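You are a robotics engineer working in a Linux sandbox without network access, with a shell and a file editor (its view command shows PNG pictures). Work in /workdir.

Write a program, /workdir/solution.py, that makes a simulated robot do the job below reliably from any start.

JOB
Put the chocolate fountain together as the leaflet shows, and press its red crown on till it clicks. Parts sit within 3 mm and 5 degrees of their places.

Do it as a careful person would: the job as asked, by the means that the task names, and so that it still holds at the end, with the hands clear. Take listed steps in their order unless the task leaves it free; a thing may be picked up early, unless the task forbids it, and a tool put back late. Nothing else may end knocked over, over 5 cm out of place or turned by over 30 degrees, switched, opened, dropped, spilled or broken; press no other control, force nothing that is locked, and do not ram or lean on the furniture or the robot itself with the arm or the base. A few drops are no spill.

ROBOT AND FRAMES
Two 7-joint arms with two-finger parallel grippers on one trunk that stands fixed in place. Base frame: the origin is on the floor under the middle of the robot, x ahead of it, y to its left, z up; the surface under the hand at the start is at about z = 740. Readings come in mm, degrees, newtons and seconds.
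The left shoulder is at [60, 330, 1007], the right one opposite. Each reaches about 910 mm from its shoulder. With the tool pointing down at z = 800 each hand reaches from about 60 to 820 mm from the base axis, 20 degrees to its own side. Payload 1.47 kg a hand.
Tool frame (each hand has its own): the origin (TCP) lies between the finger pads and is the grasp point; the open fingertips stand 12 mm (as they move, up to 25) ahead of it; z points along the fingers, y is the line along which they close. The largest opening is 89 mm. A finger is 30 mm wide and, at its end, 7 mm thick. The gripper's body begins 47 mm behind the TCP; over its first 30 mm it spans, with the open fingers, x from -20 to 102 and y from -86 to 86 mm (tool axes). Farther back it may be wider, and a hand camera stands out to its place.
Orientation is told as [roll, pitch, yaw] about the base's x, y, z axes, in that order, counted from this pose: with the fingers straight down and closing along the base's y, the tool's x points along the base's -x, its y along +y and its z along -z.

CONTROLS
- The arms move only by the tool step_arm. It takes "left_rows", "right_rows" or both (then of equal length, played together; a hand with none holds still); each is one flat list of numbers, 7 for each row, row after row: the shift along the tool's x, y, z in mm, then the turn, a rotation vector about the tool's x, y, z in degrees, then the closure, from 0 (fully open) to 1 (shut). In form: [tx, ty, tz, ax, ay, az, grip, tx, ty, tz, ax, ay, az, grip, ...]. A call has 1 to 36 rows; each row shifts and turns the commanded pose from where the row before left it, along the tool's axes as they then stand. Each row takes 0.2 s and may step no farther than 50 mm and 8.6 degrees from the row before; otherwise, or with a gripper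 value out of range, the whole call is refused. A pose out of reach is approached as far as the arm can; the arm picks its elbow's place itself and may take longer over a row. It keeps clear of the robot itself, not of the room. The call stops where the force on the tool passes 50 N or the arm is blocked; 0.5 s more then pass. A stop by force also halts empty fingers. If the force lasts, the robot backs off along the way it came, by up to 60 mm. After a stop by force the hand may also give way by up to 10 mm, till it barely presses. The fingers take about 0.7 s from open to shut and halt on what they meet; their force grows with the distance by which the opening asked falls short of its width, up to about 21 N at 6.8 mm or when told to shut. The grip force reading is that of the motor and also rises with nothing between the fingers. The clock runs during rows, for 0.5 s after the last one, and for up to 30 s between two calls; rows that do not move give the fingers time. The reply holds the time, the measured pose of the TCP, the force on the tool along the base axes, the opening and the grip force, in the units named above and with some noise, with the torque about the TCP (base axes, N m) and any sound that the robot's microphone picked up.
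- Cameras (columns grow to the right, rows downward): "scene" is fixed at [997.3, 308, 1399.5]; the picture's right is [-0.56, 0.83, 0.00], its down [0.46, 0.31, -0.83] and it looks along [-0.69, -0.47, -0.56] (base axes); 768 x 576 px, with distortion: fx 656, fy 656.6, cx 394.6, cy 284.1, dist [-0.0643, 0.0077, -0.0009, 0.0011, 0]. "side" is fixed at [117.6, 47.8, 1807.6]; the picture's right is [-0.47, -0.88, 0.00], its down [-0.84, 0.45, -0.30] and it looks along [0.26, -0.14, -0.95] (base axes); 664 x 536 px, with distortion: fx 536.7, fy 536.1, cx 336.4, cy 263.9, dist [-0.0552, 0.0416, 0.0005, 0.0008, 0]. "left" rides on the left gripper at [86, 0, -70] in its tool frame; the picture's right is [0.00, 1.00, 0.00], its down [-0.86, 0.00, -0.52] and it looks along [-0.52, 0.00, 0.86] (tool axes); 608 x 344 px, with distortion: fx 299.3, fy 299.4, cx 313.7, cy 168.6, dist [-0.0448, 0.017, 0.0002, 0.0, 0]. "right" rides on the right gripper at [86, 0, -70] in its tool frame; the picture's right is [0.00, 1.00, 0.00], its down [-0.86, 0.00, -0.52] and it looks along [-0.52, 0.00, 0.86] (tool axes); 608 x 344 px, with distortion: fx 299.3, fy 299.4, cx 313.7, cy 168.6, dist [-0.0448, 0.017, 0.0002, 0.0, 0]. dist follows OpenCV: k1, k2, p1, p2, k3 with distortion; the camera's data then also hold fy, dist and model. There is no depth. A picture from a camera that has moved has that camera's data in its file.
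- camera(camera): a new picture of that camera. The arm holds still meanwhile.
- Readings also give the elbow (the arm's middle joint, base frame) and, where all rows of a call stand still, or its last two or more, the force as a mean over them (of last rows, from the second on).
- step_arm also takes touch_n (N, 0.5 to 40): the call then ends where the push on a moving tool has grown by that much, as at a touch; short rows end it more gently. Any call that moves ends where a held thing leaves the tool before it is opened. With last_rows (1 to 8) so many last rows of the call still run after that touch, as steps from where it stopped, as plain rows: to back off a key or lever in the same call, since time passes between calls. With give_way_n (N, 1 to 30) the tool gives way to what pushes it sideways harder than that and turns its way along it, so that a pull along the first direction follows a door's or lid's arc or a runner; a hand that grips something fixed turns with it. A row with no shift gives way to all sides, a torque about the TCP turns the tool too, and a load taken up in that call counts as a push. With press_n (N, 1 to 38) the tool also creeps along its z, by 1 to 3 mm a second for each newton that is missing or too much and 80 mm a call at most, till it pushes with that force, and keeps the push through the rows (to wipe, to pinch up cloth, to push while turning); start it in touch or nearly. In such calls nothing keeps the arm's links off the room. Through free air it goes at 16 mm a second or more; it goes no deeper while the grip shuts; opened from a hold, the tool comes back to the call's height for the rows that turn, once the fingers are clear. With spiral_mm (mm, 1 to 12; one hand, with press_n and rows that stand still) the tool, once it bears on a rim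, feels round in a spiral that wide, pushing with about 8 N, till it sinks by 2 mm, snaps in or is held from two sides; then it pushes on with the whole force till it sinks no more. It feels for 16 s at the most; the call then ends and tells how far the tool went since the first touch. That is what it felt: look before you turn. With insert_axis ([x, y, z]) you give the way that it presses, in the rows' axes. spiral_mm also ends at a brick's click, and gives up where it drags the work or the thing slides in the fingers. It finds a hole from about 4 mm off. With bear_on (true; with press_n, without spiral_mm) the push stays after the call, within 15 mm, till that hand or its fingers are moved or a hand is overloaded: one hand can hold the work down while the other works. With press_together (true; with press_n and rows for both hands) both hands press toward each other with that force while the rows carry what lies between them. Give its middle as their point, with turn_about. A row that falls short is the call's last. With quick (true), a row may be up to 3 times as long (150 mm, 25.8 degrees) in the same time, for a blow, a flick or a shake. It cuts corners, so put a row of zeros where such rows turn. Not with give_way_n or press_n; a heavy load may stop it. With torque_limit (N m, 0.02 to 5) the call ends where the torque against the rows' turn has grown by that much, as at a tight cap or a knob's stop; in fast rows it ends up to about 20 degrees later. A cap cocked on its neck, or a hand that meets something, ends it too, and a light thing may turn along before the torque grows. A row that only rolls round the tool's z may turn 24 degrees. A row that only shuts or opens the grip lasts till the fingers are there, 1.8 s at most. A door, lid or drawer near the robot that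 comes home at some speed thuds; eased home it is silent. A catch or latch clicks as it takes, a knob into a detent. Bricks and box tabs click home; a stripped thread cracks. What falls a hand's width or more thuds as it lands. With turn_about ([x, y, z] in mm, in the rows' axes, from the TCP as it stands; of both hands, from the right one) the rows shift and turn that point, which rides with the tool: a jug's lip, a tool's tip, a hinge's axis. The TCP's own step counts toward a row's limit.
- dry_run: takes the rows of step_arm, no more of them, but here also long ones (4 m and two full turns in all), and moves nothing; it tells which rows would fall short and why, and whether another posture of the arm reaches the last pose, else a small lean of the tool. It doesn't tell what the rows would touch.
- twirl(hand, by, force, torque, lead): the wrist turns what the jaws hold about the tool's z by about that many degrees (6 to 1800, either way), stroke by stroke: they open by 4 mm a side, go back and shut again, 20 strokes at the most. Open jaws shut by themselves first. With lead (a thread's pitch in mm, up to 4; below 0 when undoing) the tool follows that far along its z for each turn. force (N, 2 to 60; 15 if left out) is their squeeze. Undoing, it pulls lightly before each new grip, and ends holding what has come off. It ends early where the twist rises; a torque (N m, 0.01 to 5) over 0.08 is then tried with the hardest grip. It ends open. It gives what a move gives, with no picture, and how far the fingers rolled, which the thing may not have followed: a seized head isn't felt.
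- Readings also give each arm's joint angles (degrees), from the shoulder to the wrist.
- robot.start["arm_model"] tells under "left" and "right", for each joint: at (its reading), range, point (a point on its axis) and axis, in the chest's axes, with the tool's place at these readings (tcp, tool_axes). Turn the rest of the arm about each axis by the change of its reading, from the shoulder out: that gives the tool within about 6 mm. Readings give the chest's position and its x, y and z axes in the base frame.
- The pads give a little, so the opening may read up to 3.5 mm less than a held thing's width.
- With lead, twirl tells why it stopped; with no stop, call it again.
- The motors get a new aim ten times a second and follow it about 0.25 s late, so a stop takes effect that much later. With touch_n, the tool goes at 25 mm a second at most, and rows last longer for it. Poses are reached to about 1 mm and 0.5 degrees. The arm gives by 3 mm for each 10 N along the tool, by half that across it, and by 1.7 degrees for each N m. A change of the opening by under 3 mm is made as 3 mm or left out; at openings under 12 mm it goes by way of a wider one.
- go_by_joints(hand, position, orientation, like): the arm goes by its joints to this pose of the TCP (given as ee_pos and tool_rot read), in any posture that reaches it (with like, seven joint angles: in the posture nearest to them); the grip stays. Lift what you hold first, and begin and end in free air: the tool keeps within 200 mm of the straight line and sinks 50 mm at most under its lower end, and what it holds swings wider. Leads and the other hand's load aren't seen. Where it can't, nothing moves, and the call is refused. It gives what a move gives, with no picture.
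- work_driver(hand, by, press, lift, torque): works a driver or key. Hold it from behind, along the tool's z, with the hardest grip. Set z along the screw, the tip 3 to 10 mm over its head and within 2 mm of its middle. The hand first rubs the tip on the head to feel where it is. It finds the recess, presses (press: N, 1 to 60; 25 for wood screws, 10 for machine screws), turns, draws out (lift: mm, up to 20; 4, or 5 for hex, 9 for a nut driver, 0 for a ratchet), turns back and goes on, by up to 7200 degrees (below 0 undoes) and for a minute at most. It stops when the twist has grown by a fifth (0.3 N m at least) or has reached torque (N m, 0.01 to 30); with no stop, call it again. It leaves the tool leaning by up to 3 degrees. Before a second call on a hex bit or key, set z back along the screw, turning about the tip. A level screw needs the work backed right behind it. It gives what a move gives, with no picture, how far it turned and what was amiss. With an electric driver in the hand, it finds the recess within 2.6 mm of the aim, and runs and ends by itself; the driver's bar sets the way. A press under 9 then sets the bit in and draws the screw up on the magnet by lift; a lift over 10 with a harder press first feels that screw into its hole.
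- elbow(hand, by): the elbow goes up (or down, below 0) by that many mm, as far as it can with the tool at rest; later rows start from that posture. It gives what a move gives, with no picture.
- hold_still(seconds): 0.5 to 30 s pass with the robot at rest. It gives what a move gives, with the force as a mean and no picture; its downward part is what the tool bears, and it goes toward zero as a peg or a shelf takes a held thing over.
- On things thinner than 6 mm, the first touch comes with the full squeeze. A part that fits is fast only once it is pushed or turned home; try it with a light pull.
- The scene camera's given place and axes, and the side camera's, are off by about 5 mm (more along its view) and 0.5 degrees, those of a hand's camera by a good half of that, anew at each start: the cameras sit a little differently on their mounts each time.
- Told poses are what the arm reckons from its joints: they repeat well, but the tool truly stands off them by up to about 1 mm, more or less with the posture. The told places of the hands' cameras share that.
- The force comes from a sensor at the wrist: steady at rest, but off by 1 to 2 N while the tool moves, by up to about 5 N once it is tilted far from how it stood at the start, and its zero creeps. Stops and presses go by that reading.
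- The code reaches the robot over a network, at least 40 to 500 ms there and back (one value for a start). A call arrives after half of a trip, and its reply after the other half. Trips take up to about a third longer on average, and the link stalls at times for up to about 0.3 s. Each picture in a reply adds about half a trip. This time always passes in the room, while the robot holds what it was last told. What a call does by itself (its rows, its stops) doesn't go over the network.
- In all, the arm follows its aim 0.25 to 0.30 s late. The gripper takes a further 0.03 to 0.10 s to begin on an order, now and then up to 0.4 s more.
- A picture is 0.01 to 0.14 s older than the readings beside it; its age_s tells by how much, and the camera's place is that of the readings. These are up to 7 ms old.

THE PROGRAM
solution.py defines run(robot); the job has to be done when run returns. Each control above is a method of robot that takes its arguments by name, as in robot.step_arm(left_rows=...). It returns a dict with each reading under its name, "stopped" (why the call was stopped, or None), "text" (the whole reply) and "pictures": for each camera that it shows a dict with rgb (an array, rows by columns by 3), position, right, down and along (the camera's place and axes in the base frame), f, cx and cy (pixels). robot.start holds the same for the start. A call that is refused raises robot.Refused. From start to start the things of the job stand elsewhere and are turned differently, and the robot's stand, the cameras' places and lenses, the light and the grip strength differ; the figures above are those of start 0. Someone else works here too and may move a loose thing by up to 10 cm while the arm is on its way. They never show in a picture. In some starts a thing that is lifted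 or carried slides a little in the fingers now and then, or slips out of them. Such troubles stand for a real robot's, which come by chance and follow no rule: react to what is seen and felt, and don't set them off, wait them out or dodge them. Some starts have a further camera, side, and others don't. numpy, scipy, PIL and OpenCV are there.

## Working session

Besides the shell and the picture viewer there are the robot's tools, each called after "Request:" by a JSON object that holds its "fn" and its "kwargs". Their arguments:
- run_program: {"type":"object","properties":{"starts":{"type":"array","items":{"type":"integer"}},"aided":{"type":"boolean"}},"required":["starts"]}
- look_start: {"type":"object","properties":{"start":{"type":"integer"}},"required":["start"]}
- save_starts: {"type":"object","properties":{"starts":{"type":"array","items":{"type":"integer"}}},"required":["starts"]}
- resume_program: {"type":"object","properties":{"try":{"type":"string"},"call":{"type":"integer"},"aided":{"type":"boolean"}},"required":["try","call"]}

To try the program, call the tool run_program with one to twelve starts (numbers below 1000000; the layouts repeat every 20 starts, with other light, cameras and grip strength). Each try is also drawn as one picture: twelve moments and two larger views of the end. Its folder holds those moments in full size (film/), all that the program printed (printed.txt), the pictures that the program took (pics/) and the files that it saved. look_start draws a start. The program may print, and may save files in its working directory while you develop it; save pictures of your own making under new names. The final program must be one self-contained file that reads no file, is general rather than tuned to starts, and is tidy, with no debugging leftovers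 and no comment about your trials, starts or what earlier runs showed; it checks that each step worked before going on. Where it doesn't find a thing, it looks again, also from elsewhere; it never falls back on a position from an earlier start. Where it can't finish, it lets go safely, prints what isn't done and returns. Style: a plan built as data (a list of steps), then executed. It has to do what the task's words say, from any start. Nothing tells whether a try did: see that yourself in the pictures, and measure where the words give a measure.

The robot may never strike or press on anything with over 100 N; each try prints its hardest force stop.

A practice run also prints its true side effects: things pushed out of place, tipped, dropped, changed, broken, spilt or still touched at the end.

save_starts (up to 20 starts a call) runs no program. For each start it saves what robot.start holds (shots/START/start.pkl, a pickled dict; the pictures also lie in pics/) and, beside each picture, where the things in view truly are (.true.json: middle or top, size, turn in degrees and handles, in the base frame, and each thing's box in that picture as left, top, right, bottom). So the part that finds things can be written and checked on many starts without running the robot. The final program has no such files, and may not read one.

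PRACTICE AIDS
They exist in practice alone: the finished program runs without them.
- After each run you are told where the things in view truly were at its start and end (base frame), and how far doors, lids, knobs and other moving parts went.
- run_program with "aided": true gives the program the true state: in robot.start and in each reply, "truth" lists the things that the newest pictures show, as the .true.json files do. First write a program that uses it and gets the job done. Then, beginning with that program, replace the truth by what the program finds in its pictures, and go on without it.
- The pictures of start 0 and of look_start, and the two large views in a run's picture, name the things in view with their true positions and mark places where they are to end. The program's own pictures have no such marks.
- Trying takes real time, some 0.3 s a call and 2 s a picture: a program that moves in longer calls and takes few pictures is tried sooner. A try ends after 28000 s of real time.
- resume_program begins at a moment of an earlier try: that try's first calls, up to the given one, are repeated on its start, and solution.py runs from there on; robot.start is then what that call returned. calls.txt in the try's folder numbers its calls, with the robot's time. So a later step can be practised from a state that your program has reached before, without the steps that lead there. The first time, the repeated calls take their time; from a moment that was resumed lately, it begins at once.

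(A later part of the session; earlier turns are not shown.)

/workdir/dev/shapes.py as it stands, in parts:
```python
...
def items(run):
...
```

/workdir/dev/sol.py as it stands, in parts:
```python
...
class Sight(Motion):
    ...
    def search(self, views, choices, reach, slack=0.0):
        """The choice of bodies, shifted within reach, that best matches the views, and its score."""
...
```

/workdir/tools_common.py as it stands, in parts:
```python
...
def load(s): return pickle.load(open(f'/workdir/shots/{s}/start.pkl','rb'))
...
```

```bash
cd /workdir; grep -n "large tier" runs/048_start10/notes.txt | cut -c1-200 | sed -n 1,200p | awk -F: '$1>100' | head -20; awk '/choose large tier/{f=1} f{print} /choose middle/{exit}' runs/048_start10/notes.txt | cut -c1-160 | grep -v " check " | head -130
```

```text
135:152 289s choose large tier right 45
136:158 300s confirm large tier [402.4 -183.8 740.0] 0.78 err [-1.6 1.2]
138:158 300s check large tier [402.4 -183.8 740.0] 0.69 211.1 err [-1.6 1.2]
139:160 304s confirm large tier [402.6 -184.3 740.0] 0.79 err [-1.4 0.70]
141:160 304s check large tier [402.6 -184.3 740.0] 0.69 140.8 err [-1.4 0.70]
142:162 307s confirm large tier [402.5 -184.8 740.0] 0.61 err [-1.5 0.22]
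143:162 307s check large tier [402.5 -184.8 740.0] 0.54 120.2 err [-1.5 0.22]
146:166 313s slide large tier [-0.71 -0.48 0.21]
147:166 313s load large tier 0.60 0.19 err [-1.1 -0.38 0.02] tilt 0
149:172 321s slide large tier [0.13 -0.02 0.01]
152:172 321s load large tier 0.67 0.21 err [-0.89 0.50 -0.06] tilt 0
153:173 bring large tier by [ -1.1  -0.8 -12.9] miss [-0.1 -0.8 -0.2] lean 0.13 
154:176 bring large tier by [  0.    0.7 -98. ] miss [ 3.1 -2.9 -0.1] lean 0.04 
155:179 342s slide large tier [-0.01 0.12 0.06]
158:179 342s load large tier 0.56 0.16 err [-1.9 -0.18 -0.10] tilt 0
159:180 bring large tier by [-2.4  1.6 -6.9] miss [-0.1  0.2 -0. ] lean 0.04 
161:181 bring large tier by [ 0.2 -0.2 -7. ] miss [ 0.1 -0.2  4.2] lean 0.14 STOP
164:184 bring large tier by [-0.5  1.4  1.4] miss [ 0.3 -0.2 -0.2] lean 0.04 
166:185 bring large tier by [-0.3  0.2 -6.8] miss [-0.   0.8  5. ] lean 0.04 STOP
169:188 bring large tier by [-0.3 -1.8  1.4] miss [-0.2 -0.4 -0.2] lean 0.03 
152 289s choose large tier right 45
158 300s confirm large tier [402.4 -183.8 740.0] 0.78 err [-1.6 1.2]
160 304s confirm large tier [402.6 -184.3 740.0] 0.79 err [-1.4 0.70]
162 307s confirm large tier [402.5 -184.8 740.0] 0.61 err [-1.5 0.22]
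163 309s at grip [-0.30 0.12 -0.01]
164 310s closed 56.1 [0.10 0.10 0.20]
166 313s slide large tier [-0.71 -0.48 0.21]
166 313s load large tier 0.60 0.19 err [-1.1 -0.38 0.02] tilt 0
166 313s carry 7.81 178.4
172 321s slide large tier [0.13 -0.02 0.01]
172 321s find stack 0.58 [0.70 -1.4 0.00]
172 321s stack tower [457.0 -17.3 806.0] ([-1.8 0.62 0.38] [-1.3 -0.02 -0.04]) err [-0.97 0.70]
172 321s load large tier 0.67 0.21 err [-0.89 0.50 -0.06] tilt 0
173 bring large tier by [ -1.1  -0.8 -12.9] miss [-0.1 -0.8 -0.2] lean 0.13 
176 bring large tier by [  0.    0.7 -98. ] miss [ 3.1 -2.9 -0.1] lean 0.04 
179 342s slide large tier [-0.01 0.12 0.06]
179 342s find stack 0.59 [2.1 -1.4 0.00]
179 342s stack tower [457.7 -18.5 806.0] ([-1.7 -0.06 0.50] [-1.3 -0.41 0.28]) err [-0.29 -0.55]
179 342s load large tier 0.56 0.16 err [-1.9 -0.18 -0.10] tilt 0
180 bring large tier by [-2.4  1.6 -6.9] miss [-0.1  0.2 -0. ] lean 0.04 
180 346s gate [-0.15 0.24 3.0] [0.00 0.00 0.00]
181 bring large tier by [ 0.2 -0.2 -7. ] miss [ 0.1 -0.2  4.2] lean 0.14 STOP
181 348s lower [0.11 -0.16 32.2] [-0.20 0.30 0.30]
182 351s feel [-0.10 -0.40 0.00] [-0.73 123.1 0.00] 139.4
184 bring large tier by [-0.5  1.4  1.4] miss [ 0.3 -0.2 -0.2] lean 0.04 
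184 353s gate [0.05 0.64 2.8] [-0.22 0.80 0.00]
185 bring large tier by [-0.3  0.2 -6.8] miss [-0.   0.8  5. ] lean 0.04 STOP
185 355s lower [-0.25 1.6 32.4] [0.00 -0.30 -0.80]
186 357s feel [-0.40 -0.30 0.00] [-34.2 -41.7 0.00] 140.3
188 bring large tier by [-0.3 -1.8  1.4] miss [-0.2 -0.4 -0.2] lean 0.03 
188 359s gate [-0.58 -0.70 2.8] [-0.35 -0.29 0.00]
189 bring large tier by [ 0.2  0.4 -6.8] miss [-0.2 -0.6  3.7] lean 0.03 STOP
189 362s lower [-0.58 -0.90 32.0] [0.40 0.20 -0.60]
190 364s feel [-0.30 -0.20 0.00] [10.7 102.8 -0.00] 139.8
192 bring large tier by [0.1 2.2 1.3] miss [-1.   0.1 -0.2] lean 0.10 
192 366s gate [-1.0 1.2 2.8] [-0.01 1.1 0.00]
193 bring large tier by [ 1.  -0.1 -6.8] miss [ 0.4 -0.   4. ] lean 0.10 STOP
193 368s lower [0.38 1.1 31.8] [0.20 -0.20 -0.60]
194 370s feel [-0.20 -0.60 0.00] [-93.9 22.9 0.00] 139.7
196 bring large tier by [-1.7 -0.4  1.3] miss [ 0.   0.  -1.2] lean 0.03 
196 373s gate [-1.5 0.80 1.8] [-1.5 0.77 0.00]
197 bring large tier by [-0.  -0.  -5.8] miss [0.2 0.  5.2] lean 0.03 STOP
197 374s lower [-1.3 0.80 32.9] [0.00 -0.40 0.30]
198 377s feel [0.00 -0.30 0.00] [4.7 38.5 -0.00] 140.8
203 379s slide large tier [-0.66 0.51 -0.00]
203 379s find stack 0.54 [1.4 -0.70 0.00]
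203 379s stack tower [457.9 -18.7 806.0] ([-1.4 -0.21 0.73] [-1.0 -0.50 0.45]) err [-0.10 -0.71]
203 379s load large tier 0.62 1.61 err [-0.94 -0.24 0.67] tilt 2
204 bring large tier by [  3.8  -1.1 -10.9] miss [-0.1  0.3 -0.4] lean 0.37 
204 383s gate [0.46 -0.07 2.6] [0.57 -0.36 0.00]
205 bring large tier by [ 0.1 -0.3 -6.6] miss [-0.1 -0.2  3.3] lean 0.27 STOP
205 386s lower [0.48 -0.52 32.1] [0.10 0.10 1.0]
206 389s feel [-0.20 -0.40 0.00] [-24.4 93.5 0.00] 140.0
208 bring large tier by [-0.7  1.9  0.5] miss [-0.   0.3 -0.7] lean 0.37 
208 391s gate [-0.34 1.6 2.3] [-0.34 1.3 0.00]
209 bring large tier by [ 0.  -0.3 -6.3] miss [ 0.2 -0.5  4.2] lean 0.27 STOP
209 394s lower [-0.11 0.78 32.2] [-0.10 -0.30 0.40]
210 396s feel [0.10 -0.60 0.00] [-63.0 44.9 0.00] 139.4
212 bring large tier by [-0.2 -0.9  0.2] miss [-0.1 -0.4 -0.5] lean 0.18 
212 398s gate [-1.1 -0.18 2.5] [-1.0 0.22 0.00]
213 bring large tier by [ 0.1  0.4 -6.5] miss [-0.2 -0.   4.9] lean 0.16 STOP
213 400s lower [-1.3 0.18 32.3] [-0.20 -0.20 0.60]
214 403s feel [-0.10 -0.40 0.00] [27.0 84.8 -0.00] 139.9
216 bring large tier by [1.5 2.  0.9] miss [-0.6 -0.6 -0.1] lean 0.66 
216 405s gate [-0.30 1.2 2.9] [0.34 1.8 0.00]
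217 bring large tier by [ 0.6  0.5 -6.9] miss [-0.3  0.3  4.4] lean 0.56 STOP
217 407s lower [0.08 2.1 32.3] [0.00 0.20 0.30]
218 410s feel [-0.10 0.20 0.00] [-18.6 -86.1 0.00] 140.1
220 bring large tier by [-1.4 -0.8  0.8] miss [-0.2 -0.2 -0.3] lean 0.34 
220 412s gate [-1.6 1.1 2.7] [-1.4 1.3 0.00]
221 bring large tier by [ 0.2  0.2 -6.7] miss [-0.1 -0.2  4.7] lean 0.34 STOP
221 414s lower [-1.5 1.1 32.8] [0.20 -0.20 0.10]
222 416s feel [-0.10 0.00 0.00] [18.0 -5.6 0.00] 140.4
227 419s slide large tier [-0.24 0.19 0.05]
227 419s find stack 0.57 [1.4 0.00 0.00]
227 419s stack tower [457.8 -18.2 806.0] ([-1.8 0.63 0.65] [-1.3 -0.05 0.02]) err [-0.23 -0.15]
227 419s load large tier 0.64 0.43 err [-1.8 0.45 0.01] tilt 0
228 bring large tier by [  3.   -2.6 -10.6] miss [ 0.4 -0.3 -0.3] lean 0.10 
228 423s gate [0.83 -1.2 2.7] [0.40 -0.86 0.00]
229 bring large tier by [-0.4  0.3 -6.7] miss [-0.6 -0.2  3.6] lean 0.10 STOP
229 426s lower [-0.17 -1.1 32.0] [0.20 0.00 0.40]
230 428s feel [-0.20 -0.10 0.00] [-5.0 48.8 0.00] 139.9
232 bring large tier by [0.3 2.6 1.3] miss [-0.1 -0.1 -0.2] lean 0.10 
232 430s gate [0.13 1.4 2.8] [0.24 1.5 0.00]
233 bring large tier by [ 0.1  0.1 -6.8] miss [0.2 0.2 4.3] lean 0.10 STOP
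233 432s lower [0.43 1.7 32.2] [0.40 -0.20 0.50]
234 435s feel [-0.10 -0.30 0.00] [-90.7 -20.5 0.00] 140.2
236 bring large tier by [-1.8 -1.8  1.5] miss [-0.3  0.2 -0.3] lean 0.10 
236 437s gate [-1.9 0.10 2.7] [-1.5 -0.06 0.00]
237 bring large tier by [ 0.3 -0.2 -6.7] miss [-0.3  0.2  3.8] lean 0.10 STOP
237 440s lower [-1.9 0.10 32.0] [-0.20 0.00 0.50]
238 442s feel [-0.20 -0.20 0.00] [54.6 34.0 -0.00] 140.0
240 bring large tier by [3.  0.5 1.3] miss [ 0.   0.2 -0.6] lean 0.10 
240 444s gate [0.93 0.80 2.4] [0.92 0.55 0.00]
241 bring large tier by [-0.  -0.3 -6.4] miss [-0.5  0.1  4.2] lean 0.10 STOP
241 446s lower [0.43 0.70 32.2] [0.30 -0.10 0.80]
242 449s feel [0.10 -0.10 0.00] [-110.0 19.2 0.00] 140.2
244 bring large tier by [-1.8  1.   1.6] miss [0.5 0.  0.4] lean 0.10 
244 451s gate [-0.87 1.8 3.4] [-1.4 1.8 0.00]
245 bring large tier by [-0.5 -0.  -7.4] miss [-0.9  0.2  3.7] lean 0.36 STOP
245 454s lower [-2.3 2.0 31.9] [-0.30 -0.20 0.70]
246 456s feel [-0.20 -0.40 0.00] [15.3 -16.9 0.00] 139.8
251 459s slide large tier [0.01 0.05 0.03]
251 459s find stack 0.56 [0.00 0.00 0.00]
251 459s stack tower [456.8 -17.7 806.0] ([-2.1 0.46 0.65] [-1.1 -0.38 0.16]) err [-1.2 0.26]
251 459s load large tier 0.63 0.36 err [-1.5 -0.16 0.52] tilt 0
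!251 RECOVER the large tier won't go down
274 490s slide large tier [-0.03 0.07 -0.14]
274 490s load large tier 0.61 0.32 err [-0.25 0.91 -0.26] tilt 0
278 503s choose large tier left 45
287 516s confirm large tier [319.2 152.8 739.4] 0.74 err [0.18 -0.17]
289 521s confirm large tier [319.5 152.8 739.4] 0.75 err [0.46 -0.24]
291 524s confirm large tier [319.1 152.5 739.4] 0.65 err [0.08 -0.51]
292 525s at grip [0.31 -0.48 0.61]
293 527s closed 54.0 [-0.90 0.60 2.4]
295 530s slide large tier [0.70 -0.16 0.36]
295 530s load large tier 0.67 0.28 err [0.14 -0.30 0.02] tilt 0
295 530s carry 13.7 218.1
301 538s slide large tier [0.13 0.06 -0.01]
301 538s find stack 0.54 [1.4 3.5 0.00]
301 538s stack tower [457.9 -14.9 806.0] ([-0.22 -1.0 -1.4] [-0.35 2.3 1.3]) err [-0.10 3.1]
301 538s load large tier 0.59 0.05 err [0.97 -0.71 0.45] tilt 0
302 bring large tier by [  0.9   2.8 -11.5] miss [ 0.2  0.4 -0.3] lean 0.08 
305 bring large tier by [  0.1  -0.2 -97.7] miss [ 2.6  2.1 21.9] lean 0.08 STOP
308 556s slide large tier [-0.31 -0.24 0.01]
308 556s find stack 0.53 [0.70 -2.1 0.00]
308 556s stack tower [458.6 -17.6 806.0] ([0.68 -2.1 -1.6] [0.70 -0.37 0.05]) err [0.59 0.36]
308 556s load large tier 0.63 0.91 err [0.23 0.00 -0.11] tilt 1
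309 bring large tier by [-1.4 -4.5  3. ] miss [-0.7  0.3  0.4] lean 0.14 
309 560s gate [-0.67 0.26 3.4] [0.00 0.00 0.00]
```

```bash
cd /workdir; cp src_v5/d_parts.py src/d_parts.py; diff -r src src_v5 && echo same; python - <<'E'
import glob,re,numpy as np,collections
S=collections.defaultdict(list)
for f in sorted(glob.glob('/workdir/runs/04[3568]*/notes.txt')):
    for l in open(f):
        m=re.search(r'bring (.*) by \[(.*)\] miss \[(.*)\] lean (\S+) ?(STOP)?',l)
        if m:
            by=np.array(m[2].split(),float); miss=np.array(m[3].split(),float)
            if by[2]<-30: S[m[1]].append((f.split('/')[-2][:3]+':'+f.split('start')[1].split('/')[0],by[2],miss,m[5]))
for k,v in S.items():
    print(k,len(v),'rms',np.sqrt(np.mean([x[2][0]**2+x[2][1]**2 for x in v])).round(2))
    for x in v:
        if np.hypot(*x[2][:2])>1.3: print('    ',x)
E
```

```text
same
tower 26 rms 2.56
     ('043:58', np.float64(-153.8), array([-2.1, -0.2,  3.9]), None)
     ('043:59', np.float64(-154.8), array([ 0.8, -1.5, -0.4]), None)
     ('045:1', np.float64(-154.1), array([-1.3,  1.7,  3.5]), None)
     ('045:16', np.float64(-153.6), array([-2.3,  3. ,  4.1]), None)
     ('045:2', np.float64(-154.4), array([-0.4,  3. ,  4.8]), None)
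     ('045:8', np.float64(-153.5), array([ 3.2, -3.2,  1.6]), None)
     ('046:15', np.float64(-174.5), array([-1.4,  4.7, 20.5]), 'STOP')
     ('046:4', np.float64(-154.3), array([-1.5,  1.6,  4.2]), None)
     ('046:4', np.float64(-154.3), array([-0.5,  1.5, -0.2]), None)
     ('046:9', np.float64(-153.3), array([ 2.9, -2.2,  1.9]), None)
     ('046:9', np.float64(-154.2), array([ 2.2, -3.8,  2.3]), None)
     ('048:11', np.float64(-154.1), array([2.5, 3. , 2. ]), None)
     ('048:5', np.float64(-154.5), array([-1.4,  2.9,  4.2]), None)
     ('048:8', np.float64(-154.3), array([ 3.4, -2.3,  1.8]), None)
large tier 38 rms 2.8
     ('045:12', np.float64(-97.9), array([ 3. , -2.9, -0.6]), None)
     ('045:14', np.float64(-97.9), array([ 3.8, -1.1, -0.5]), None)
     ('045:17', np.float64(-98.2), array([ 1. , -3.9,  0. ]), None)
     ('045:2', np.float64(-97.9), array([-3.8,  1.5, -0.5]), None)
     ('045:3', np.float64(-97.6), array([ 3. , -2.7,  0.2]), None)
     ('045:8', np.float64(-97.2), array([-2.8,  2.2, -1.1]), None)
     ('046:15', np.float64(-97.8), array([-4.1,  2.7, -0.2]), None)
     ('046:15', np.float64(-98.3), array([-1.7,  4.3, -0. ]), None)
     ('046:4', np.float64(-98.0), array([ 3.5, -2.9,  0. ]), None)
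     ('046:4', np.float64(-98.1), array([ 1.6,  4.3, -0.1]), None)
     ('046:9', np.float64(-97.8), array([ 1.5,  3.5, 20.5]), 'STOP')
     ('046:9', np.float64(-60.4), array([ 0.6, -1.6, 33.5]), 'STOP')
     ('046:9', np.float64(-98.3), array([0.8, 3.6, 0.5]), None)
     ('048:10', np.float64(-98.0), array([ 3.1, -2.9, -0.1]), None)
     ('048:10', np.float64(-97.7), array([ 2.6,  2.1, 21.9]), 'STOP')
     ('048:11', np.float64(-98.7), array([-1.7, -3.3,  0.6]), None)
     ('048:19', np.float64(-97.8), array([ 3.8, -1.9, -0.2]), None)
     ('048:5', np.float64(-97.8), array([-0.6,  1.2,  0.2]), None)
     ('048:6', np.float64(-98.3), array([-3. ,  2.2,  0.1]), None)
middle tier 36 rms 1.47
     ('045:1', np.float64(-63.0), array([-1.8,  0.9, -1.1]), None)
     ('045:12', np.float64(-62.8), array([ 1.1, -1.2,  1.4]), None)
     ('045:14', np.float64(-63.5), array([-1.4,  0.7, -0.6]), None)
     ('045:16', np.float64(-63.5), array([-1.6,  1.6,  0.1]), None)
     ('045:17', np.float64(-63.3), array([-1.7,  0.1, -0.6]), None)
     ('045:2', np.float64(-63.9), array([-1.5,  0.6,  0. ]), None)
     ('045:3', np.float64(-63.7), array([-1.6,  1.3, -0.8]), None)
     ('045:8', np.float64(-63.2), array([ 2.1, -0.2, -0.4]), None)
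     ('046:15', np.float64(-63.1), array([ 1.2, -1.8,  1.5]), None)
     ('046:4', np.float64(-62.9), array([-1.3,  1.9,  1.1]), None)
     ('046:9', np.float64(-62.9), array([1. , 1.8, 1.1]), None)
     ('046:9', np.float64(-62.6), array([ 0.9, -1.8,  1. ]), None)
     ('048:10', np.float64(-63.5), array([-2.2,  1.5, -0.7]), None)
     ('048:11', np.float64(-63.5), array([1.2, 1.6, 0.4]), None)
     ('048:5', np.float64(-62.7), array([-1.3,  1.1,  1.2]), None)
     ('048:8', np.float64(-62.8), array([-0.1, -1.4, -1.8]), None)
small tier 20 rms 0.57
```

```bash
cd /workdir; python - <<'E'
import pickle,numpy as np
sn=pickle.load(open('runs/048_start6/snaps.pkl','rb'))
ks=sorted(sn); print([k for k in ks if 118<k<170])
for k in (124,126,163,165,364,366,368,369):
    s=sn[k]['state']; print(k,s['left_ee_pos'],s['left_tool_rot'],s['left_contact_force'],s['left_gripper_width'],s['left_joint angles'])
E
sed -n 100,112p runs/048_start6/calls.txt; python - <<'E'
from PIL import Image
import glob
fs=sorted(glob.glob('/workdir/runs/048_start6/pics/1[4-9]*_left.png'))
print(fs)
E
```

```text
[119, 124, 126, 142, 155, 163, 165]
124 [607.8, 113.5, 868.5] [0.0, -15.1, -151.5] [-0.4, -0.4, -0.7] 49.1 [7.1, 37.7, 14.4, 80.5, 2.5, 72.9, 47.0]
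126 [589.8, 104.5, 795.1] [-0.1, -15.5, -151.3] [0.2, -0.3, -0.2] 49.1 [8.1, 40.6, 14.0, 88.6, 2.7, 62.2, 46.8]
163 [607.7, 113.0, 868.3] [-0.2, -14.2, -151.4] [-0.3, -0.5, -0.5] 49.1 [26.4, 37.0, -11.8, 81.0, 17.6, 73.9, 38.2]
165 [591.5, 105.2, 794.7] [0.1, -15.8, -151.4] [-1.0, -0.6, -0.6] 49.1 [26.4, 40.6, -10.0, 87.5, 20.0, 64.8, 36.2]
364 [608.1, 113.5, 868.9] [0.2, -14.4, -151.5] [0.0, -0.1, -0.8] 49.1 [17.6, 36.4, 0.0, 81.3, 11.0, 72.7, 41.9]
366 [589.9, 104.4, 795.0] [0.0, -15.5, -151.4] [0.0, -0.3, 0.2] 49.1 [18.3, 39.8, 0.8, 88.4, 12.3, 63.0, 41.0]
368 [584.0, 102.2, 770.9] [-0.1, -15.1, -151.3] [-0.7, -0.4, 0.1] 49.1 [18.9, 41.0, 0.9, 90.7, 12.4, 59.2, 40.9]
369 [585.1, 102.5, 772.6] [0.0, -14.6, -151.4] [-0.5, -0.6, -0.1] 49.1 [19.1, 40.6, 0.7, 91.0, 12.2, 58.8, 41.0]
100 180.0 s camera
101 182.0 s go_by_joints
102 183.8 s go_by_joints
103 183.8 s camera
104 186.0 s go_by_joints
105 187.8 s go_by_joints
106 189.7 s go_by_joints
107 189.8 s camera
108 211.8 s go_by_joints
109 211.9 s camera
110 214.1 s go_by_joints
111 216.0 s go_by_joints
112 217.8 s go_by_joints
['/workdir/runs/048_start6/pics/143_left.png', '/workdir/runs/048_start6/pics/148_left.png', '/workdir/runs/048_start6/pics/151_left.png', '/workdir/runs/048_start6/pics/161_left.png', '/workdir/runs/048_start6/pics/164_left.png', '/workdir/runs/048_start6/pics/168_left.png', '/workdir/runs/048_start6/pics/175_left.png', '/workdir/runs/048_start6/pics/178_left.png', '/workdir/runs/048_start6/pics/183_left.png', '/workdir/runs/048_start6/pics/191_left.png', '/workdir/runs/048_start6/pics/194_left.png']
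```

```bash
cd /workdir; cat > solution.py <<'E'
import numpy as np
def run(robot):
    s=dict(robot.start)
    def go(row,n,**k):
        nonlocal s
        r=robot.step_arm(right_rows=[float(v) for v in (list(row)+[0])*n],**k)
        print(row,n,k,'moved',np.round(np.subtract(r['right_ee_pos'],s['right_ee_pos']),2),np.round(np.subtract(r['right_tool_rot'],s['right_tool_rot']),2),r['stopped'])
        s=r
    for k in ({},{'touch_n':4}):
        go([0.04,0.14,1.04,0,0,0],36,**k)
        go([0.04,0.14,1.04,0,0,0],36,**k)
        go([-0.06,-0.16,-1.06,0,0,0],36,**k)
        go([-0.06,-0.16,-1.06,0,0,0],36,**k)
        go([0,0,1,0.04,0.06,0.14],36,**k)
        go([0,0,-1,-0.04,-0.06,-0.14],36,**k)
        go([0,0,1,0.024,0.026,0.004],36,**k)
        go([0,0,-1,-0.024,-0.026,-0.004],36,**k)
E
grep -n '"peg"' src_v1/*.py src_v2/*.py src_v3/*.py src/*.py | grep near; sed -n '/^class Room/,$p' src/f_arms.py
```

```text
src_v3/j_work.py:69:        near = [step.part, "peg"] + [body.name for body in self.stack if self.off_axis(pose.p) < 15]
src/j_work.py:70:        near = [step.part, "peg"] + [body.name for body in self.stack if self.off_axis(pose.p) < 15 and not grasp.short]
class Room:
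    """What the arms must keep clear of, and the planning of their postures and ways.

    The table stands against a wall on its right and has an armchair on its left.
    """

    def __init__(self, start):
        self.arms = {hand: Arm(start, hand) for hand in HANDS}
        self.joints = {hand: np.array(start[f"{hand}_joint angles"]) for hand in HANDS}
        self.pole = np.array(start["chest position"][:2]) + [-80, 0]
        self.bodies, self.floor = {}, TABLE_Z
        self.random = np.random.default_rng(0)
        centres, radii = self.arm_balls("right")
        self.wall = np.min(centres[:, 1] - radii)

    @property
    def middle(self):
        """The y of the table's middle."""
        return self.wall + WALL_GAP + TABLE_WIDTH / 2

    @contextmanager
    def keeping_above(self, height):
        """While it isn't known where everything stands, the arms stay above all of it."""
        self.floor = TABLE_Z + height
        try:
            yield
        finally:
            self.floor = TABLE_Z

    def arm_balls(self, hand, postures=None):
        postures = np.array([self.joints[hand]] if postures is None else postures)
        centres, radii = self.arms[hand].balls(postures, hand_balls(FULL_OPENING))
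        return centres.reshape(-1, 3), np.tile(radii, len(postures))

    def distance(self, points, ignore=()):
        """How far the points are from the furniture and the things on the table."""
        chair = self.wall + WALL_GAP + TABLE_WIDTH
        distance = np.minimum.reduce([points[..., 2] - np.where(points[..., 0] > 200, self.floor, TABLE_Z),
                                      points[..., 1] - self.wall,
                                      box_distance(points, [430, chair, 0], [1500, chair + 900, 990]),
                                      length(points[..., :2] - self.pole) - 30])
        for body in self.bodies.values():
            if body.name not in ignore:
                near = length(points - body.middle) < body.shape.reach + 140
                distance[near] = np.minimum(distance[near], body.shape.distance(body.pose.inward(points[near])))
        return distance

    def gaps(self, hand, joints, tool_balls, ignore=(), avoid=None):
        """The free space about each ball of the arm; what rides on the tool may touch the ignored bodies.

        avoid: postures of the other arm to keep clear of, in place of the one that it has.
        """
        arm = self.arms[hand]
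        centres, radii = arm.balls(joints, tool_balls)
        count = len(arm.radii)
        distance = np.concatenate([self.distance(centres[..., :count, :]),
                                   self.distance(centres[..., count:, :], ignore)], -1)
        for other, stand in self.arms.items():
            first = count - 8 if other == hand else 0
            column = np.hypot(length(centres[..., first:, :2] - stand.shoulder[:2]),
                              np.maximum(centres[..., first:, 2] - stand.shoulder[2], 0)) - 70
            distance[..., first:] = np.minimum(distance[..., first:], column)
            if other != hand and (avoid is None or len(avoid)):
                others, sizes = self.arm_balls(other, avoid)
                apart = cdist(centres.reshape(-1, 3), others) - sizes - 15
                distance = np.minimum(distance, apart.min(1).reshape(distance.shape))
        return distance - radii

    def postures(self, hand, track, tool_balls, touching=(), costs=0.0, margin=0.0, avoid=None):
        """Ways to follow one of the tracks, the best first: (cost, which track, joints at each of its poses).

        track: the tool's successive poses, each an array with one entry for each alternative.
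        touching: for the last poses, the names of the bodies that the tool may touch there.
        """
        arm, count = self.arms[hand], len(track[0].p)
        stages = list(zip(track, [()] * (len(track) - len(touching)) + list(touching)))
        spare = np.min([(self.distance(poses.outward(tool_balls[:, :3]), ignore) - tool_balls[:, 3]).min(1)
                        for poses, ignore in stages], 0)
        costs = np.broadcast_to(costs, count)
        which = np.array([k for k in np.argsort(costs, kind="stable") if spare[k] > margin][:72], int)
        which = np.repeat(which, max(10, 500 // (len(which) + 1)))
        if len(which) == 0:
            return []
        bearing = np.degrees(np.arctan2(*(track[0].p[which] - arm.shoulder)[:, 1::-1].T))
        joints = [0, -10, 0, 110, 0, 70, 0] + self.random.normal(size=(len(which), 7)) * [10, 20, 10, 20, 50, 25, 120]
        joints[:, :3] += np.outer(self.random.uniform(-100, 100, len(which)), [1, 0, -1])
        joints[:, 0] -= bearing
        joints[::8] = self.joints[hand]
        joints, reached = arm.solve(track[0][which], joints, 25)
        ways, which = (joints[reached, None] + 180) % 360 - 180, which[reached]
        burden = np.zeros(len(which))
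        for poses, ignore in stages:
            joints, reached = arm.solve(poses[which], ways[:, -1], 5)
            gaps = self.gaps(hand, joints, tool_balls, ignore, avoid)
            arm_gap, tool_gap = gaps[:, :len(arm.radii)].min(1), gaps[:, len(arm.radii):].min(1)
            cost = arm.strain(joints) + 60 * ramp(arm_gap, 50, 0) ** 2 + 40 * ramp(tool_gap, 20, 0) ** 2
            burden = np.maximum(burden, cost)
            good = (reached & (arm_gap > 0) & (tool_gap > margin) & np.isfinite(burden)
                    & (np.abs(joints - ways[:, -1]).max(1) < 45))
            ways, which, burden = np.hstack([ways, joints[:, None]])[good], which[good], burden[good]
        cost = burden + costs[which] + 0.12 * length(ways[:, 0] - self.joints[hand])
        return [(cost[k], which[k], ways[k, 1:]) for k in np.argsort(cost)]

    def is_open(self, hand, start, goal, tool_balls, axis):
        """Whether the straight way between two postures is free, and keeps the held part's axis near upright."""
        joints = np.linspace(start, goal, int(np.abs(goal - start).max() / 2.5) + 3)
        gaps = self.gaps(hand, joints, tool_balls)
        if np.any(gaps < np.minimum(WAY_MARGIN, np.minimum(gaps[0], gaps[-1]) - 2)):
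            return False
        if axis is None:
            return True
        rise = (self.arms[hand].tool(joints).R @ axis)[:, 2]
        return rise.min() > min(np.cos(np.radians(18)), rise[0] - 0.02, rise[-1] - 0.02)

    def route(self, hand, goal, tool_balls, axis=None):
        """Postures to pass through, on straight ways in joint space, to the goal; None if none are found."""
        arm, start = self.arms[hand], self.joints[hand]
        if self.is_open(hand, start, goal, tool_balls, axis):
            return [goal]
        share = np.clip(self.random.uniform(-0.2, 1.2, (300, 1)), 0, 1)
        scatter = self.random.normal(size=(300, 7)) * self.random.uniform(0, 30, (300, 1))
        joints = start + share * (goal - start) + scatter
        tools = arm.tool(joints).shifted(np.outer(self.random.uniform(0, 220, 300), UP))
        if axis is not None:
            tools.R = aligning(tools.R @ axis, UP) @ tools.R
        joints, reached = arm.solve(tools, joints, 12)
        good = reached & np.isfinite(arm.strain(joints)) & (self.gaps(hand, joints, tool_balls).min(1) > WAY_MARGIN)
        nodes = np.vstack([start, goal, joints[good]])
        apart = cdist(nodes, nodes)
        weights, checked = apart + apart ** 2 / 400 + 30, set()
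        while len(checked) < 250:
            before = dijkstra(weights, indices=1, return_predecessors=True)[1]
            if before[0] < 0:
                break
            way = [0]
            while way[-1] != 1:
                way.append(before[way[-1]])
            for a, b in zip(way, way[1:]):
                if (a, b) not in checked and not self.is_open(hand, nodes[a], nodes[b], tool_balls, axis):
                    weights[a, b] = weights[b, a] = 0
                checked.add((a, b))
            if all(weights[a, b] for a, b in zip(way, way[1:])):
                return list(nodes[way[1:]])
        return None
```

Request:
{"fn": "run_program", "kwargs": {"starts": [0], "aided": true}}

```text
start 0: the program ran to its end; ended at 125 s after 16 calls; force stops 0; side effects: none; picture: runs/049_start0/film.png
truly, at the start (base frame, mm): fountain base middle [365.0, -89.0, 789.0], turned -93.0 degrees; fountain basin middle [281.0, 154.0, 758.0], turned 74.0 degrees; fountain auger middle [594.0, 72.0, 827.0], turned -89.0 degrees; fountain tower middle [518.0, -37.0, 820.0], turned 116.0 degrees; large fountain tier middle [315.0, -249.0, 757.0], turned -88.0 degrees; middle fountain tier middle [256.0, -432.0, 755.0], turned 87.0 degrees; small fountain tier middle [492.0, -500.0, 754.0], turned -2.0 degrees; auger guide middle [455.0, -288.0, 756.0], turned -21.0 degrees; fountain crown middle [375.0, -384.0, 755.0], turned -86.0 degrees; drying peg middle [594.0, 72.0, 752.0], turned -89.0 degrees; fountain leaflet middle [701.0, -231.0, 873.0], turned -83.0 degrees
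truly, at the end (base frame, mm): fountain base middle [365.0, -89.0, 789.0], turned -93.0 degrees; fountain basin middle [281.0, 154.0, 758.0], turned 74.0 degrees; fountain auger middle [594.0, 72.0, 827.0], turned -89.0 degrees; fountain tower middle [518.0, -37.0, 820.0], turned 116.0 degrees; large fountain tier middle [315.0, -249.0, 757.0], turned -88.0 degrees; middle fountain tier middle [256.0, -432.0, 755.0], turned 87.0 degrees; small fountain tier middle [492.0, -500.0, 754.0], turned -2.0 degrees; auger guide middle [455.0, -288.0, 756.0], turned -21.0 degrees; fountain crown middle [375.0, -384.0, 755.0], turned -86.0 degrees; drying peg middle [594.0, 72.0, 752.0], turned -89.0 degrees; fountain leaflet middle [701.0, -231.0, 873.0], turned -83.0 degrees
[0.04, 0.14, 1.04, 0, 0, 0] 36 {} moved [ -0.4   3.9 -35.7] [0. 0. 0.] None
[0.04, 0.14, 1.04, 0, 0, 0] 36 {} moved [  0.3   2.9 -36.1] [0.1 0.1 0. ] None
[-0.06, -0.16, -1.06, 0, 0, 0] 36 {} moved [ 3.8 -6.9 39. ] [-0.1 -0.1 -0.1] None
[-0.06, -0.16, -1.06, 0, 0, 0] 36 {} moved [ 3.3 -6.7 40.7] [0. 0. 0.] None
[0, 0, 1, 0.04, 0.06, 0.14] 36 {} moved [ -0.6  -0.6 -36.5] [-1.4  2.1 -4.9] None
[0, 0, -1, -0.04, -0.06, -0.14] 36 {} moved [ 0.5  0.4 36. ] [ 1.5 -2.1  5. ] None
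[0, 0, 1, 0.024, 0.026, 0.004] 36 {} moved [  0.5  -0.3 -35.8] [-0.9  1.2  0. ] None
[0, 0, -1, -0.024, -0.026, -0.004] 36 {} moved [-0.4  0.  35.4] [ 0.8 -1.2  0. ] None
[0.04, 0.14, 1.04, 0, 0, 0] 36 {'touch_n': 4} moved [  0.2   4.4 -35.8] [0. 0. 0.] None
[0.04, 0.14, 1.04, 0, 0, 0] 36 {'touch_n': 4} moved [ -0.4   3.1 -35.5] [0. 0. 0.] None
[-0.06, -0.16, -1.06, 0, 0, 0] 36 {'touch_n': 4} moved [ 4.5 -7.6 38.9] [0. 0. 0.] None
[-0.06, -0.16, -1.06, 0, 0, 0] 36 {'touch_n': 4} moved [ 3.1 -6.5 39.8] [0. 0. 0.] None
[0, 0, 1, 0.04, 0.06, 0.14] 36 {'touch_n': 4} moved [ -0.8  -1.2 -35.4] [-1.4  2.1 -5.1] None
[0, 0, -1, -0.04, -0.06, -0.14] 36 {'touch_n': 4} moved [ 0.8  0.7 35.6] [ 1.4 -2.1  5.1] None
[0, 0, 1, 0.024, 0.026, 0.004] 36 {'touch_n': 4} moved [  0.3   0.  -36.3] [-0.5  0.9  0. ] None
[0, 0, -1, -0.024, -0.026, -0.004] 36 {'touch_n': 4} moved [-0.5  0.2 36.5] [ 0.5 -0.9  0. ] None
```

```bash
cd /workdir; grep -n "from_aside" src_v3/g_plan.py src_v4/g_plan.py; cat dev/ed.py; cat dev/s2.py; cat dev/mk2.sh; sed -n '1,/^class Room/p' src/f_arms.py | sed -n 1,60p; cat src/i_sight.py
```

```text
src_v3/g_plan.py:42:def from_aside(*places):
src_v3/g_plan.py:70:         grasps=from_above(23.5, 114) + from_aside(*product([23.5], (72, 98, 45, 20, 115, -5)))),
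src_v3/g_plan.py:72:         grasps=from_above(33.4, 130) + from_aside((39.3, 97), (45.3, 65), (33.4, 130), (51.3, 30), (51.3, 0))),
src_v3/g_plan.py:80:    Step("place", "guide", "crown", fit=244.5, seat=230, grasps=from_above(15.6, 18) + from_aside((15.6, 18)),
src_v4/g_plan.py:42:def from_aside(*places):
src_v4/g_plan.py:70:         grasps=from_above(23.5, 114) + from_aside(*product([23.5], (72, 98, 45, 20, 115, -5)))),
src_v4/g_plan.py:72:         grasps=from_above(33.4, 130) + from_aside((39.3, 97), (45.3, 65), (33.4, 130), (51.3, 30), (51.3, 0))),
src_v4/g_plan.py:80:    Step("place", "guide", "crown", fit=244.5, seat=230, grasps=from_above(15.6, 18) + from_aside((15.6, 18)),
import os,glob
def sub(f,a,b,n=1):
    fs=[g for g in sorted(glob.glob('/workdir/src/*.py')) if a in open(g).read()]
    g=os.path.join('/workdir/src',f); g=g if g in fs else fs[0] if len(fs)==1 else None
    assert g,(f,fs,a); s=open(g).read(); open(g,'w').write(s.replace(a,b) if n==0 else s.replace(a,b,n))
def run(robot):
    global ATTEMPTS
    ATTEMPTS=8
    a=Debug(robot)
    try:
        a.survey()
        for n,b in a.bodies.items(): a.note('survey',n,b.pose.p)
        a.note('mounts',[(p.p,turn_vector(p.R)) for p in a.mounts.values()],a.room.wall)
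        a.carry_out(PLAN)
        print('DONE')
    except Setback as e: a.say(f'!GAVE UP {e}')
    except Exception: a.say('!'+traceback.format_exc()[-600:])
    a.save()
    a.withdraw(PLAN)
#!/bin/bash
cd /workdir; cat src/*.py > dev/sol.py; cat dev/sol.py "$@" > solution.py


# -------------------------------------------------------------------------------------------------------- arms

# For each link, balls (ahead, outward, up, radius) about the shoulder that enclose it when all joints read zero.
LINK_BALLS = [
    [(0, 0, 0, 52), (0, -35, 0, 50)],
    [(0, -95, 0, 50), (0, -92, 65, 50), (0, -88, 125, 48), (0, -10, 130, 50), (0, 0, 180, 47)],
    [(2, 0, 235, 48), (25, -5, 280, 48), (52, -5, 293, 48), (52, 35, 293, 48)],
    [(52, 95, 293, 46), (15, 88, 335, 46), (-25, 72, 378, 46), (-25, 5, 378, 46), (-25, 0, 430, 46),
     (-25, 0, 480, 46)],
    [(-25, 35, 525, 38), (-25, 72, 580, 34), (-25, 68, 635, 42)],
    [(-25, 15, 635, 44), (-25, -25, 635, 44), (-65, 0, 630, 44), (-101, 0, 622, 44), (-101, 0, 680, 40)],
]
LINK_DOUBT = 10.0
PALM_BALLS = [(0, -30, -70, 23), (0, 0, -70, 23), (0, 30, -70, 23), (0, -25, -100, 30), (0, 25, -100, 30),
              (0, -18, -130, 36), (0, 18, -130, 36), (0, 0, -168, 42), (-40, -12, -92, 19), (-40, 12, -92, 19),
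              (-40, 0, -108, 21), (92, 0, -80, 19), (68, 0, -103, 13), (48, 0, -117, 14)]


def hand_balls(opening):
    """Balls (x, y, z, radius) in the tool's frame that enclose the hand."""
    inner, tip = opening / 2, fingertip(opening)
    finger = ([(x, inner + 4, tip - 4, 4) for x in (-11, 0, 11)]
              + [(x, inner + 7, tip - back, 7) for x in (-8, 8) for back in (15, 28)]
              + [(0, inner + 13, tip - 42, 14), (0, inner / 2 + 36, -40, 17), (0, inner / 2 + 44, -60, 20)])
    return np.vstack([PALM_BALLS, finger, np.multiply(finger, [1, -1, 1, 1])])


class Arm:
    """One arm's kinematics; joint angles come as arrays with seven of them in the last axis."""

    def __init__(self, start, hand):
        model = start["arm_model"][hand]
        chest = Pose(np.array(start["chest position"], float), np.array(start["chest axes"], float).T)
        self.rest, self.limits = np.array(model["at"]), np.array(model["range"]).T
        self.points, self.axes = chest.outward(np.array(model["point"])), unit(np.array(model["axis"]) @ chest.R.T)
        self.crosses = np.cross(np.eye(3), self.axes[:, None])
        self.tool_at_rest = chest @ Pose(np.array(model["tcp"]), turn(turn_vector(np.array(model["tool_axes"]).T)))
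        self.shoulder, self.side = self.points[0], np.sign(model["point"][0][1])
        self.centres = [link.inward(np.array(balls)[:, :3] * [1, self.side, 1] @ chest.R.T + self.shoulder)
                        for link, balls in zip(self.links(np.zeros(7)), LINK_BALLS)]
        self.radii = np.vstack(LINK_BALLS)[:, 3] + LINK_DOUBT

    def links(self, joints):
        """How each link has moved from where the model tells it."""
        angles, links = np.radians(joints - self.rest)[..., None, None], [ORIGIN]
        for k, (cross, point) in enumerate(zip(self.crosses, self.points)):
            R = np.eye(3) + np.sin(angles[..., k, :, :]) * cross + (1 - np.cos(angles[..., k, :, :])) * (cross @ cross)
            links.append(links[-1] @ Pose(point - R @ point, R))
        return links[1:]

    def tool(self, joints):
        return self.links(joints)[-1] @ self.tool_at_rest

    def balls(self, joints, tool_balls):
        """Centres and radii of the arm's balls, followed by those that ride on the tool."""
        links = self.links(joints)
        centres = [link.outward(points) for link, points in zip(links, self.centres)]
        centres.append((links[-1] @ self.tool_at_rest).outward(tool_balls[:, :3]))


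# ------------------------------------------------------------------------------------------------------ finding

SURE = 0.4
FOUND = 0.3
LIKELY = 0.24
GONE = 0.2
TALLEST = 250.0
TABLE_REACH = (350, 450)
LEVEL = [20, 20, 0, 0, 0, 0]
SURVEY = [(480, 260, 90, 440), (480, 230, 0, 460), (500, 60, -90, 440)]
CLOSE_LOOKS = [(230, 20, 0), (250, -90, 30)]
LOOSE_PARTS = ["base", "basin", "large tier", "middle tier", "small tier", "crown", "guide", "tower", "auger"]


def find_wall(views):
    """The wall's y, from where the table's wood ends on the right; None if that isn't in sight."""
    ys, xs = np.arange(-900, -330, 2.0), np.arange(300, 900, 10.0)
    points, evidence = grid(ys, xs, [TABLE_Z])[:, [1, 0, 2]], np.zeros(len(ys))
    for view in views:
        wood, seen = (layer.reshape(len(ys), -1) for layer in view.sample(view.colour["wood"], points))
        step = ndimage.convolve1d(wood, np.repeat([1, -1], 15) / 15, axis=0)
        evidence += np.sum(step * ndimage.minimum_filter1d(seen, 30, axis=0), 1)
    return ys[evidence.argmax()] - WALL_GAP if evidence.max() > 12 else None


def stances(name, spot):
    """The ways in which a thing may stand at a spot; each is a list of bodies."""
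    standing = upright(*spot[:2])
    if name == "leaflet":
        return [[Body(name, Pose(standing.p, R))] for R in about_vertical(span(21, 3.0))]
    if name == "auger":
        return [[Body(name, Pose(standing.p + SHAPES["peg"].bulk[0, 2] * UP, R)), Body("peg", standing)]
                for R in SHAPES[name].spins]
    return [[Body(name, standing)]]


def freedom(bodies, spreads):
    """Lets the bodies move as one; a screw may also turn about its axis."""
    spin = 30 if bodies[0].shape is SHAPES["auger"] else 3 if bodies[0].shape is SHAPES["leaflet"] else 0
    return bodies, Pose(bodies[0].middle, np.eye(3)), np.add(spreads, [0, 0, 0, 0, 0, spin])


class Sight(Motion):
    """Finds the things and keeps track of them.

    stack: the parts of the fountain that are in place. lost: the names of things that have to be looked for.
    put_off: those that have been looked for in vain.
    """

    def __init__(self, robot):
        super().__init__(robot)
        self.bodies, self.stack, self.lost, self.put_off = self.room.bodies, [], set(), set()

    def others(self, bodies):
        names = self.lost | self.put_off | {body.name for body in bodies}
        held = [Body(load.name, self.tool(hand) @ load.pose) for hand, load in self.load.items() if load]
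        return [body for body in [*self.bodies.values(), *held] if body.name not in names]

    def together(self, name):
        """The thing, and what it stands on or bears."""
        body, peg = self.bodies[name], self.bodies.get("peg")
        if body in self.stack:
            return self.stack
        return [body, peg] if peg and name == "auger" and length(body.pose.p - peg.pose.p) < 15 else [body]

    def search(self, views, choices, reach, slack=0.0):
        """The choice of bodies, shifted within reach, that best matches the views, and its score."""
        sharpness = max(view.sharpness(choices[0][0].middle) for view in views)
        step = np.clip(2.7 / sharpness, 1.0, 5.0) * (2 if choices[0][0].name == "leaflet" else 1)
        others = self.others(choices[0])
        results = [seek(views, bodies, others, reach, step, slack) for bodies in choices]
        best = max(range(len(choices)), key=lambda k: results[k][1])
        return [Body(body.name, body.pose.shifted(results[best][0])) for body in choices[best]], results[best][1]

    def overview(self, hand):
        """Pictures of that hand's side of the table."""
        side, views = self.room.arms[hand].side, []
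        for x, y, bearing, distance in SURVEY:
            with suppress(Setback):
                point = np.array([x, self.room.middle + side * y, TABLE_Z])
                views.append(self.look_at(hand, point, distance, side * bearing))
        return views

    def survey(self):
        """Finds the wall and all things on the table, and how each hand's camera sits on its mount."""
        room = self.room
        first = [self.view(camera) for camera in self.state["pictures"]]
        room.wall = find_wall(first) or room.wall
        with room.keeping_above(TALLEST):
            views = self.overview("left") + self.overview("right")
        room.wall = find_wall(views) or room.wall
        for name in ["leaflet"] + LOOSE_PARTS:
            x, reach = (800, (160, 260)) if name == "leaflet" else (560, TABLE_REACH)
            bodies, score = self.search(views + first * (name == "leaflet"), stances(name, (x, room.middle)), reach, 8)
            self.note("survey", name, bodies[0].pose.p, score)
            self.bodies.update({body.name: body for body in bodies})
            if score < LIKELY:
                self.lost.add(name)
        self.stack.append(self.bodies["base"])
        self.calibrate(views, (9, 7, 5, 4, 3, 2))
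        for hand, arm in room.arms.items():
            for distance, bearing, tilt in CLOSE_LOOKS:
                self.find_lost(hand)
                with suppress(Setback):
                    views.append(self.look_at(hand, self.stack[0].middle, distance, arm.side * bearing, tilt))
                    self.check_table(views[-1])
            with suppress(Setback):
                self.look_at(hand, self.stack[0].middle + 90 * UP, 380, -arm.side * 80, 30)
        scene = self.look("scene")
        shift = seek([scene], self.stack + self.others(self.stack), [], (30, 30), 2.5)[0]
        self.mounts["scene"] = Pose(-shift @ scene.told.R, np.eye(3))
        self.calibrate(views + [scene], (6, 5, 4, 3, 2, 2, 1.5, 1.5))

    def presence(self, view, bodies):
        """How well the view shows the bodies near their place; None if it doesn't show enough of that place."""
        if view.match(bodies, self.others(bodies))[1][0] < 0.35:
            return None
        return self.search([view], [bodies], (10, 10))[1]

    def check_table(self, view):
        """Notes the things that the view should show and doesn't."""
        for name in set(LOOSE_PARTS) & set(self.bodies) - self.lost - self.put_off:
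            bodies = self.together(name)
            if bodies[0].name == name and view.match(bodies, self.others(bodies))[1][0] > 0.7:
                self.note("check", name, self.bodies[name].pose.p, self.presence(view, bodies), length(view.camera.p - bodies[0].middle))
                if self.presence(view, bodies) < GONE:
                    self.lost.add(name)

    def calibrate(self, views, reaches):
        bodies = self.others([])
        sightings = [(view, body) for view in views for body in bodies if (self.presence(view, [body]) or 0) > GONE]
        leaflet = [body for body in bodies if body.name == "leaflet"]
        parts = [freedom([body], LEVEL) for body in bodies if body not in leaflet]
        fit([pair for pair in sightings if pair[1] not in leaflet], parts, leaflet, views, [*HANDS, "scene"], reaches)
        fit([(view, body) for view in views for body in leaflet], [freedom([body], LEVEL) for body in leaflet],
            bodies, reaches=(8, 6, 4, 3))

    def score(self, views, bodies, shifts=np.zeros((1, 3))):
        """How well the views show the shifted bodies; the sharper views count for more."""
        scores, shares = np.swapaxes([view.match(bodies, self.others(bodies), shifts) for view in views], 0, 1)
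        sharpness = np.array([view.sharpness(bodies[0].middle) for view in views])
        return sharpness @ (scores * shares) / (sharpness @ shares + 0.1 * sharpness.mean())

    def best_match(self, views, name, poses, shifts, costs=0.0):
        """The part in that one of the poses, and with that one of the shifts, which the views show best."""
        scores = np.array([self.score(views, [Body(name, pose)], shifts) for pose in poses]) - costs
        which, shift = np.unravel_index(scores.argmax(), scores.shape)
        return Body(name, poses[which].shifted(shifts[shift]))

    def confirm(self, views, bodies, least=FOUND):
        """Corrects where the bodies stand, if the views show them near there with at least that score."""
        moved = self.search(views, [bodies], (10, 10))[0]
        loose = freedom(moved, [4, 4, 1.5, 1.5, 1.5, 0] if bodies[0].pose.lean > 3 else [4, 4, 0, 0, 0, 0])
        fit(list(product(views, moved)), [loose], self.others(bodies), views)
        self.note("confirm", bodies[0].name, moved[0].pose.p, self.score(views, moved)[0])
        if self.score(views, moved)[0] < least:
            return False
        for body, found in zip(bodies, moved):
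            body.pose = found.pose
        return True

    def find_lost(self, hand, needed="base"):
        """Looks for the things that aren't where they were. One that isn't found can wait till it is needed."""
        self.lost |= self.put_off & {needed}
        while self.lost:
            name = max(self.lost, key=lambda name: (name == "base", name == needed, name))
            tallest = TALLEST if name == "base" else max(110, *(SHAPES[lost].height + 20 for lost in self.lost))
            with self.room.keeping_above(tallest):
                found, views = self.find(hand, name)
            if not found and name in ("base", needed):
                raise Setback(f"the {name} can't be found")
            self.lost.remove(name)
            self.put_off.add(name)
            if found:
                self.put_off.remove(name)
                for body in found:
                    self.bodies.setdefault(body.name, body).pose = body.pose
                self.check_table(views[0])

    def looks(self, hand, point, distance, tilt=0.0):
        """Pictures of a point from three sides, by this hand where it is free and gets there."""
        for bearing in (0, 90, -90):
            for free in [free for free in (hand, other_hand(hand)) if not self.load[free]]:
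                with suppress(NoWay):
                    yield self.look_at(free, point, distance, bearing, tilt)
                    break

    def find(self, hand, name):
        """Looks near where the thing was, up the fountain, and all over the table; returns its bodies and the views."""
        spot = np.array([*self.bodies[name].middle[:2], TABLE_Z])
        views = list(self.looks(hand, (spot + self.bodies[name].pose.p) / 2, 380))
        stages = [(spot, 170, [0]), (spot, 170, range(12, 110, 12)), (self.stack[0].pose.p, 45, range(108, 250, 10))]
        for spot, reach, heights in stages if views else ():
            if found := self.identify(hand, views, name, spot, (reach, reach), heights, SURE):
                return found, views
        views += [view for free in HANDS if not self.load[free] for view in self.overview(free)]
        spot = np.array([560, self.room.middle, TABLE_Z])
        return views and self.identify(hand, views, name, spot, TABLE_REACH, [0], FOUND), views

    def identify(self, hand, views, name, spot, reach, heights, least):
        """The thing's bodies, if it stands within reach of the spot, or if a closer look shows it fallen there."""
        body = name != "base" and self.locate(views, name, spot, reach, heights)
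        score = self.credit(views, body) if body else 0
        self.note("fallen", name, body.middle, body.pose.lean, score) if body else 0
        standing = self.search(views, stances(name, spot) if body else [self.stack], reach)[0]
        stands = self.confirm(views, standing, least)
        if score > (self.score(views, standing[:1])[0] + 0.02 if stands else LIKELY) and not (stands and body.stands):
            views = views + list(self.looks(hand, body.middle, 270))
            body = self.refine(views, body)
            self.note("fallen", name, body.middle, body.pose.lean, self.credit(views, body))
            if body.stands:
                body.pose = Pose(upright(*body.middle[:2]).p, aligning(body.pose.axis, UP) @ body.pose.R)
            if self.credit(views, body) > (FOUND if body.shape.height > 100 else SURE):
                return [body]
        return stands and standing

    def credit(self, views, body):
        """The score of a fallen part, which counts for less if it would be inside something or rest on nothing."""
        points = body.pose.outward(body.shape.surface[::7])
        gaps = np.min([points[:, 2] - TABLE_Z] + [other.shape.distance(other.pose.inward(points))
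                                                  for other in self.others([body])], 0)
        return self.score(views, [body])[0] * ramp(np.mean(gaps < -3), 0.3, 0.08) * ramp(gaps.min(), 20, 6)

    def locate(self, views, name, spot, reach, heights):
        """The part in the attitude and place that the views show best, its lowest point at one of the heights."""
        shape, guesses, distinct = SHAPES[name], [], [self.bodies[name]]
        rough = [RoughView(view, self.others([])) for view in views]
        for R, height in product(shape.attitudes(10), heights):
            pose = shape.resting(spot + height * UP, R)
            shift, score = seek(rough, [Body(name, pose)], [] if height else self.stack[:1], reach, 9)
            guesses.append((score, Body(name, pose.shifted(shift))))
        for _, body in sorted(guesses, key=lambda guess: -guess[0]):
            if all(length(body.top - other.top) + length(body.pose.p - other.pose.p) > 24 for other in distinct):
                distinct.append(body)
            if len(distinct) == 12:
                break
        return max((self.refine(views, body) for body in distinct), key=lambda body: self.credit(views, body))

    def refine(self, views, body):
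        """Fits a rough pose to the views; it is also tried end for end, and a screw at several turns."""
        shape, middle = body.shape, upright(0, 0, body.shape.height / 2)
        either_end = np.concatenate([shape.spins, turn([180, 0, 0]) @ shape.spins])
        nods = turn(grid(span(4, 4), span(4, 4), [0]))
        for turns, slides, reaches in ((shape.spins, grid(*[span(9, 3)] * 3), (7, 5, 4, 3)),
                                       (either_end, grid([0], [0], span(30, 1.5)), (4, 3, 2)),
                                       (nods, grid(*[span(4, 2)] * 3), (3, 2, 2, 1.5))):
            poses = [body.pose @ Pose(middle.p, R) @ middle.inverse() for R in turns]
            body = self.best_match(views, body.name, poses, slides @ body.pose.R.T)
            loose = [body], body.pose @ middle, [8, 8, 8, 8, 8, 20 if shape.helix else 0]
            fit(list(product(views, [body])), [loose], self.others([body]), reaches=reaches)
        return body
```

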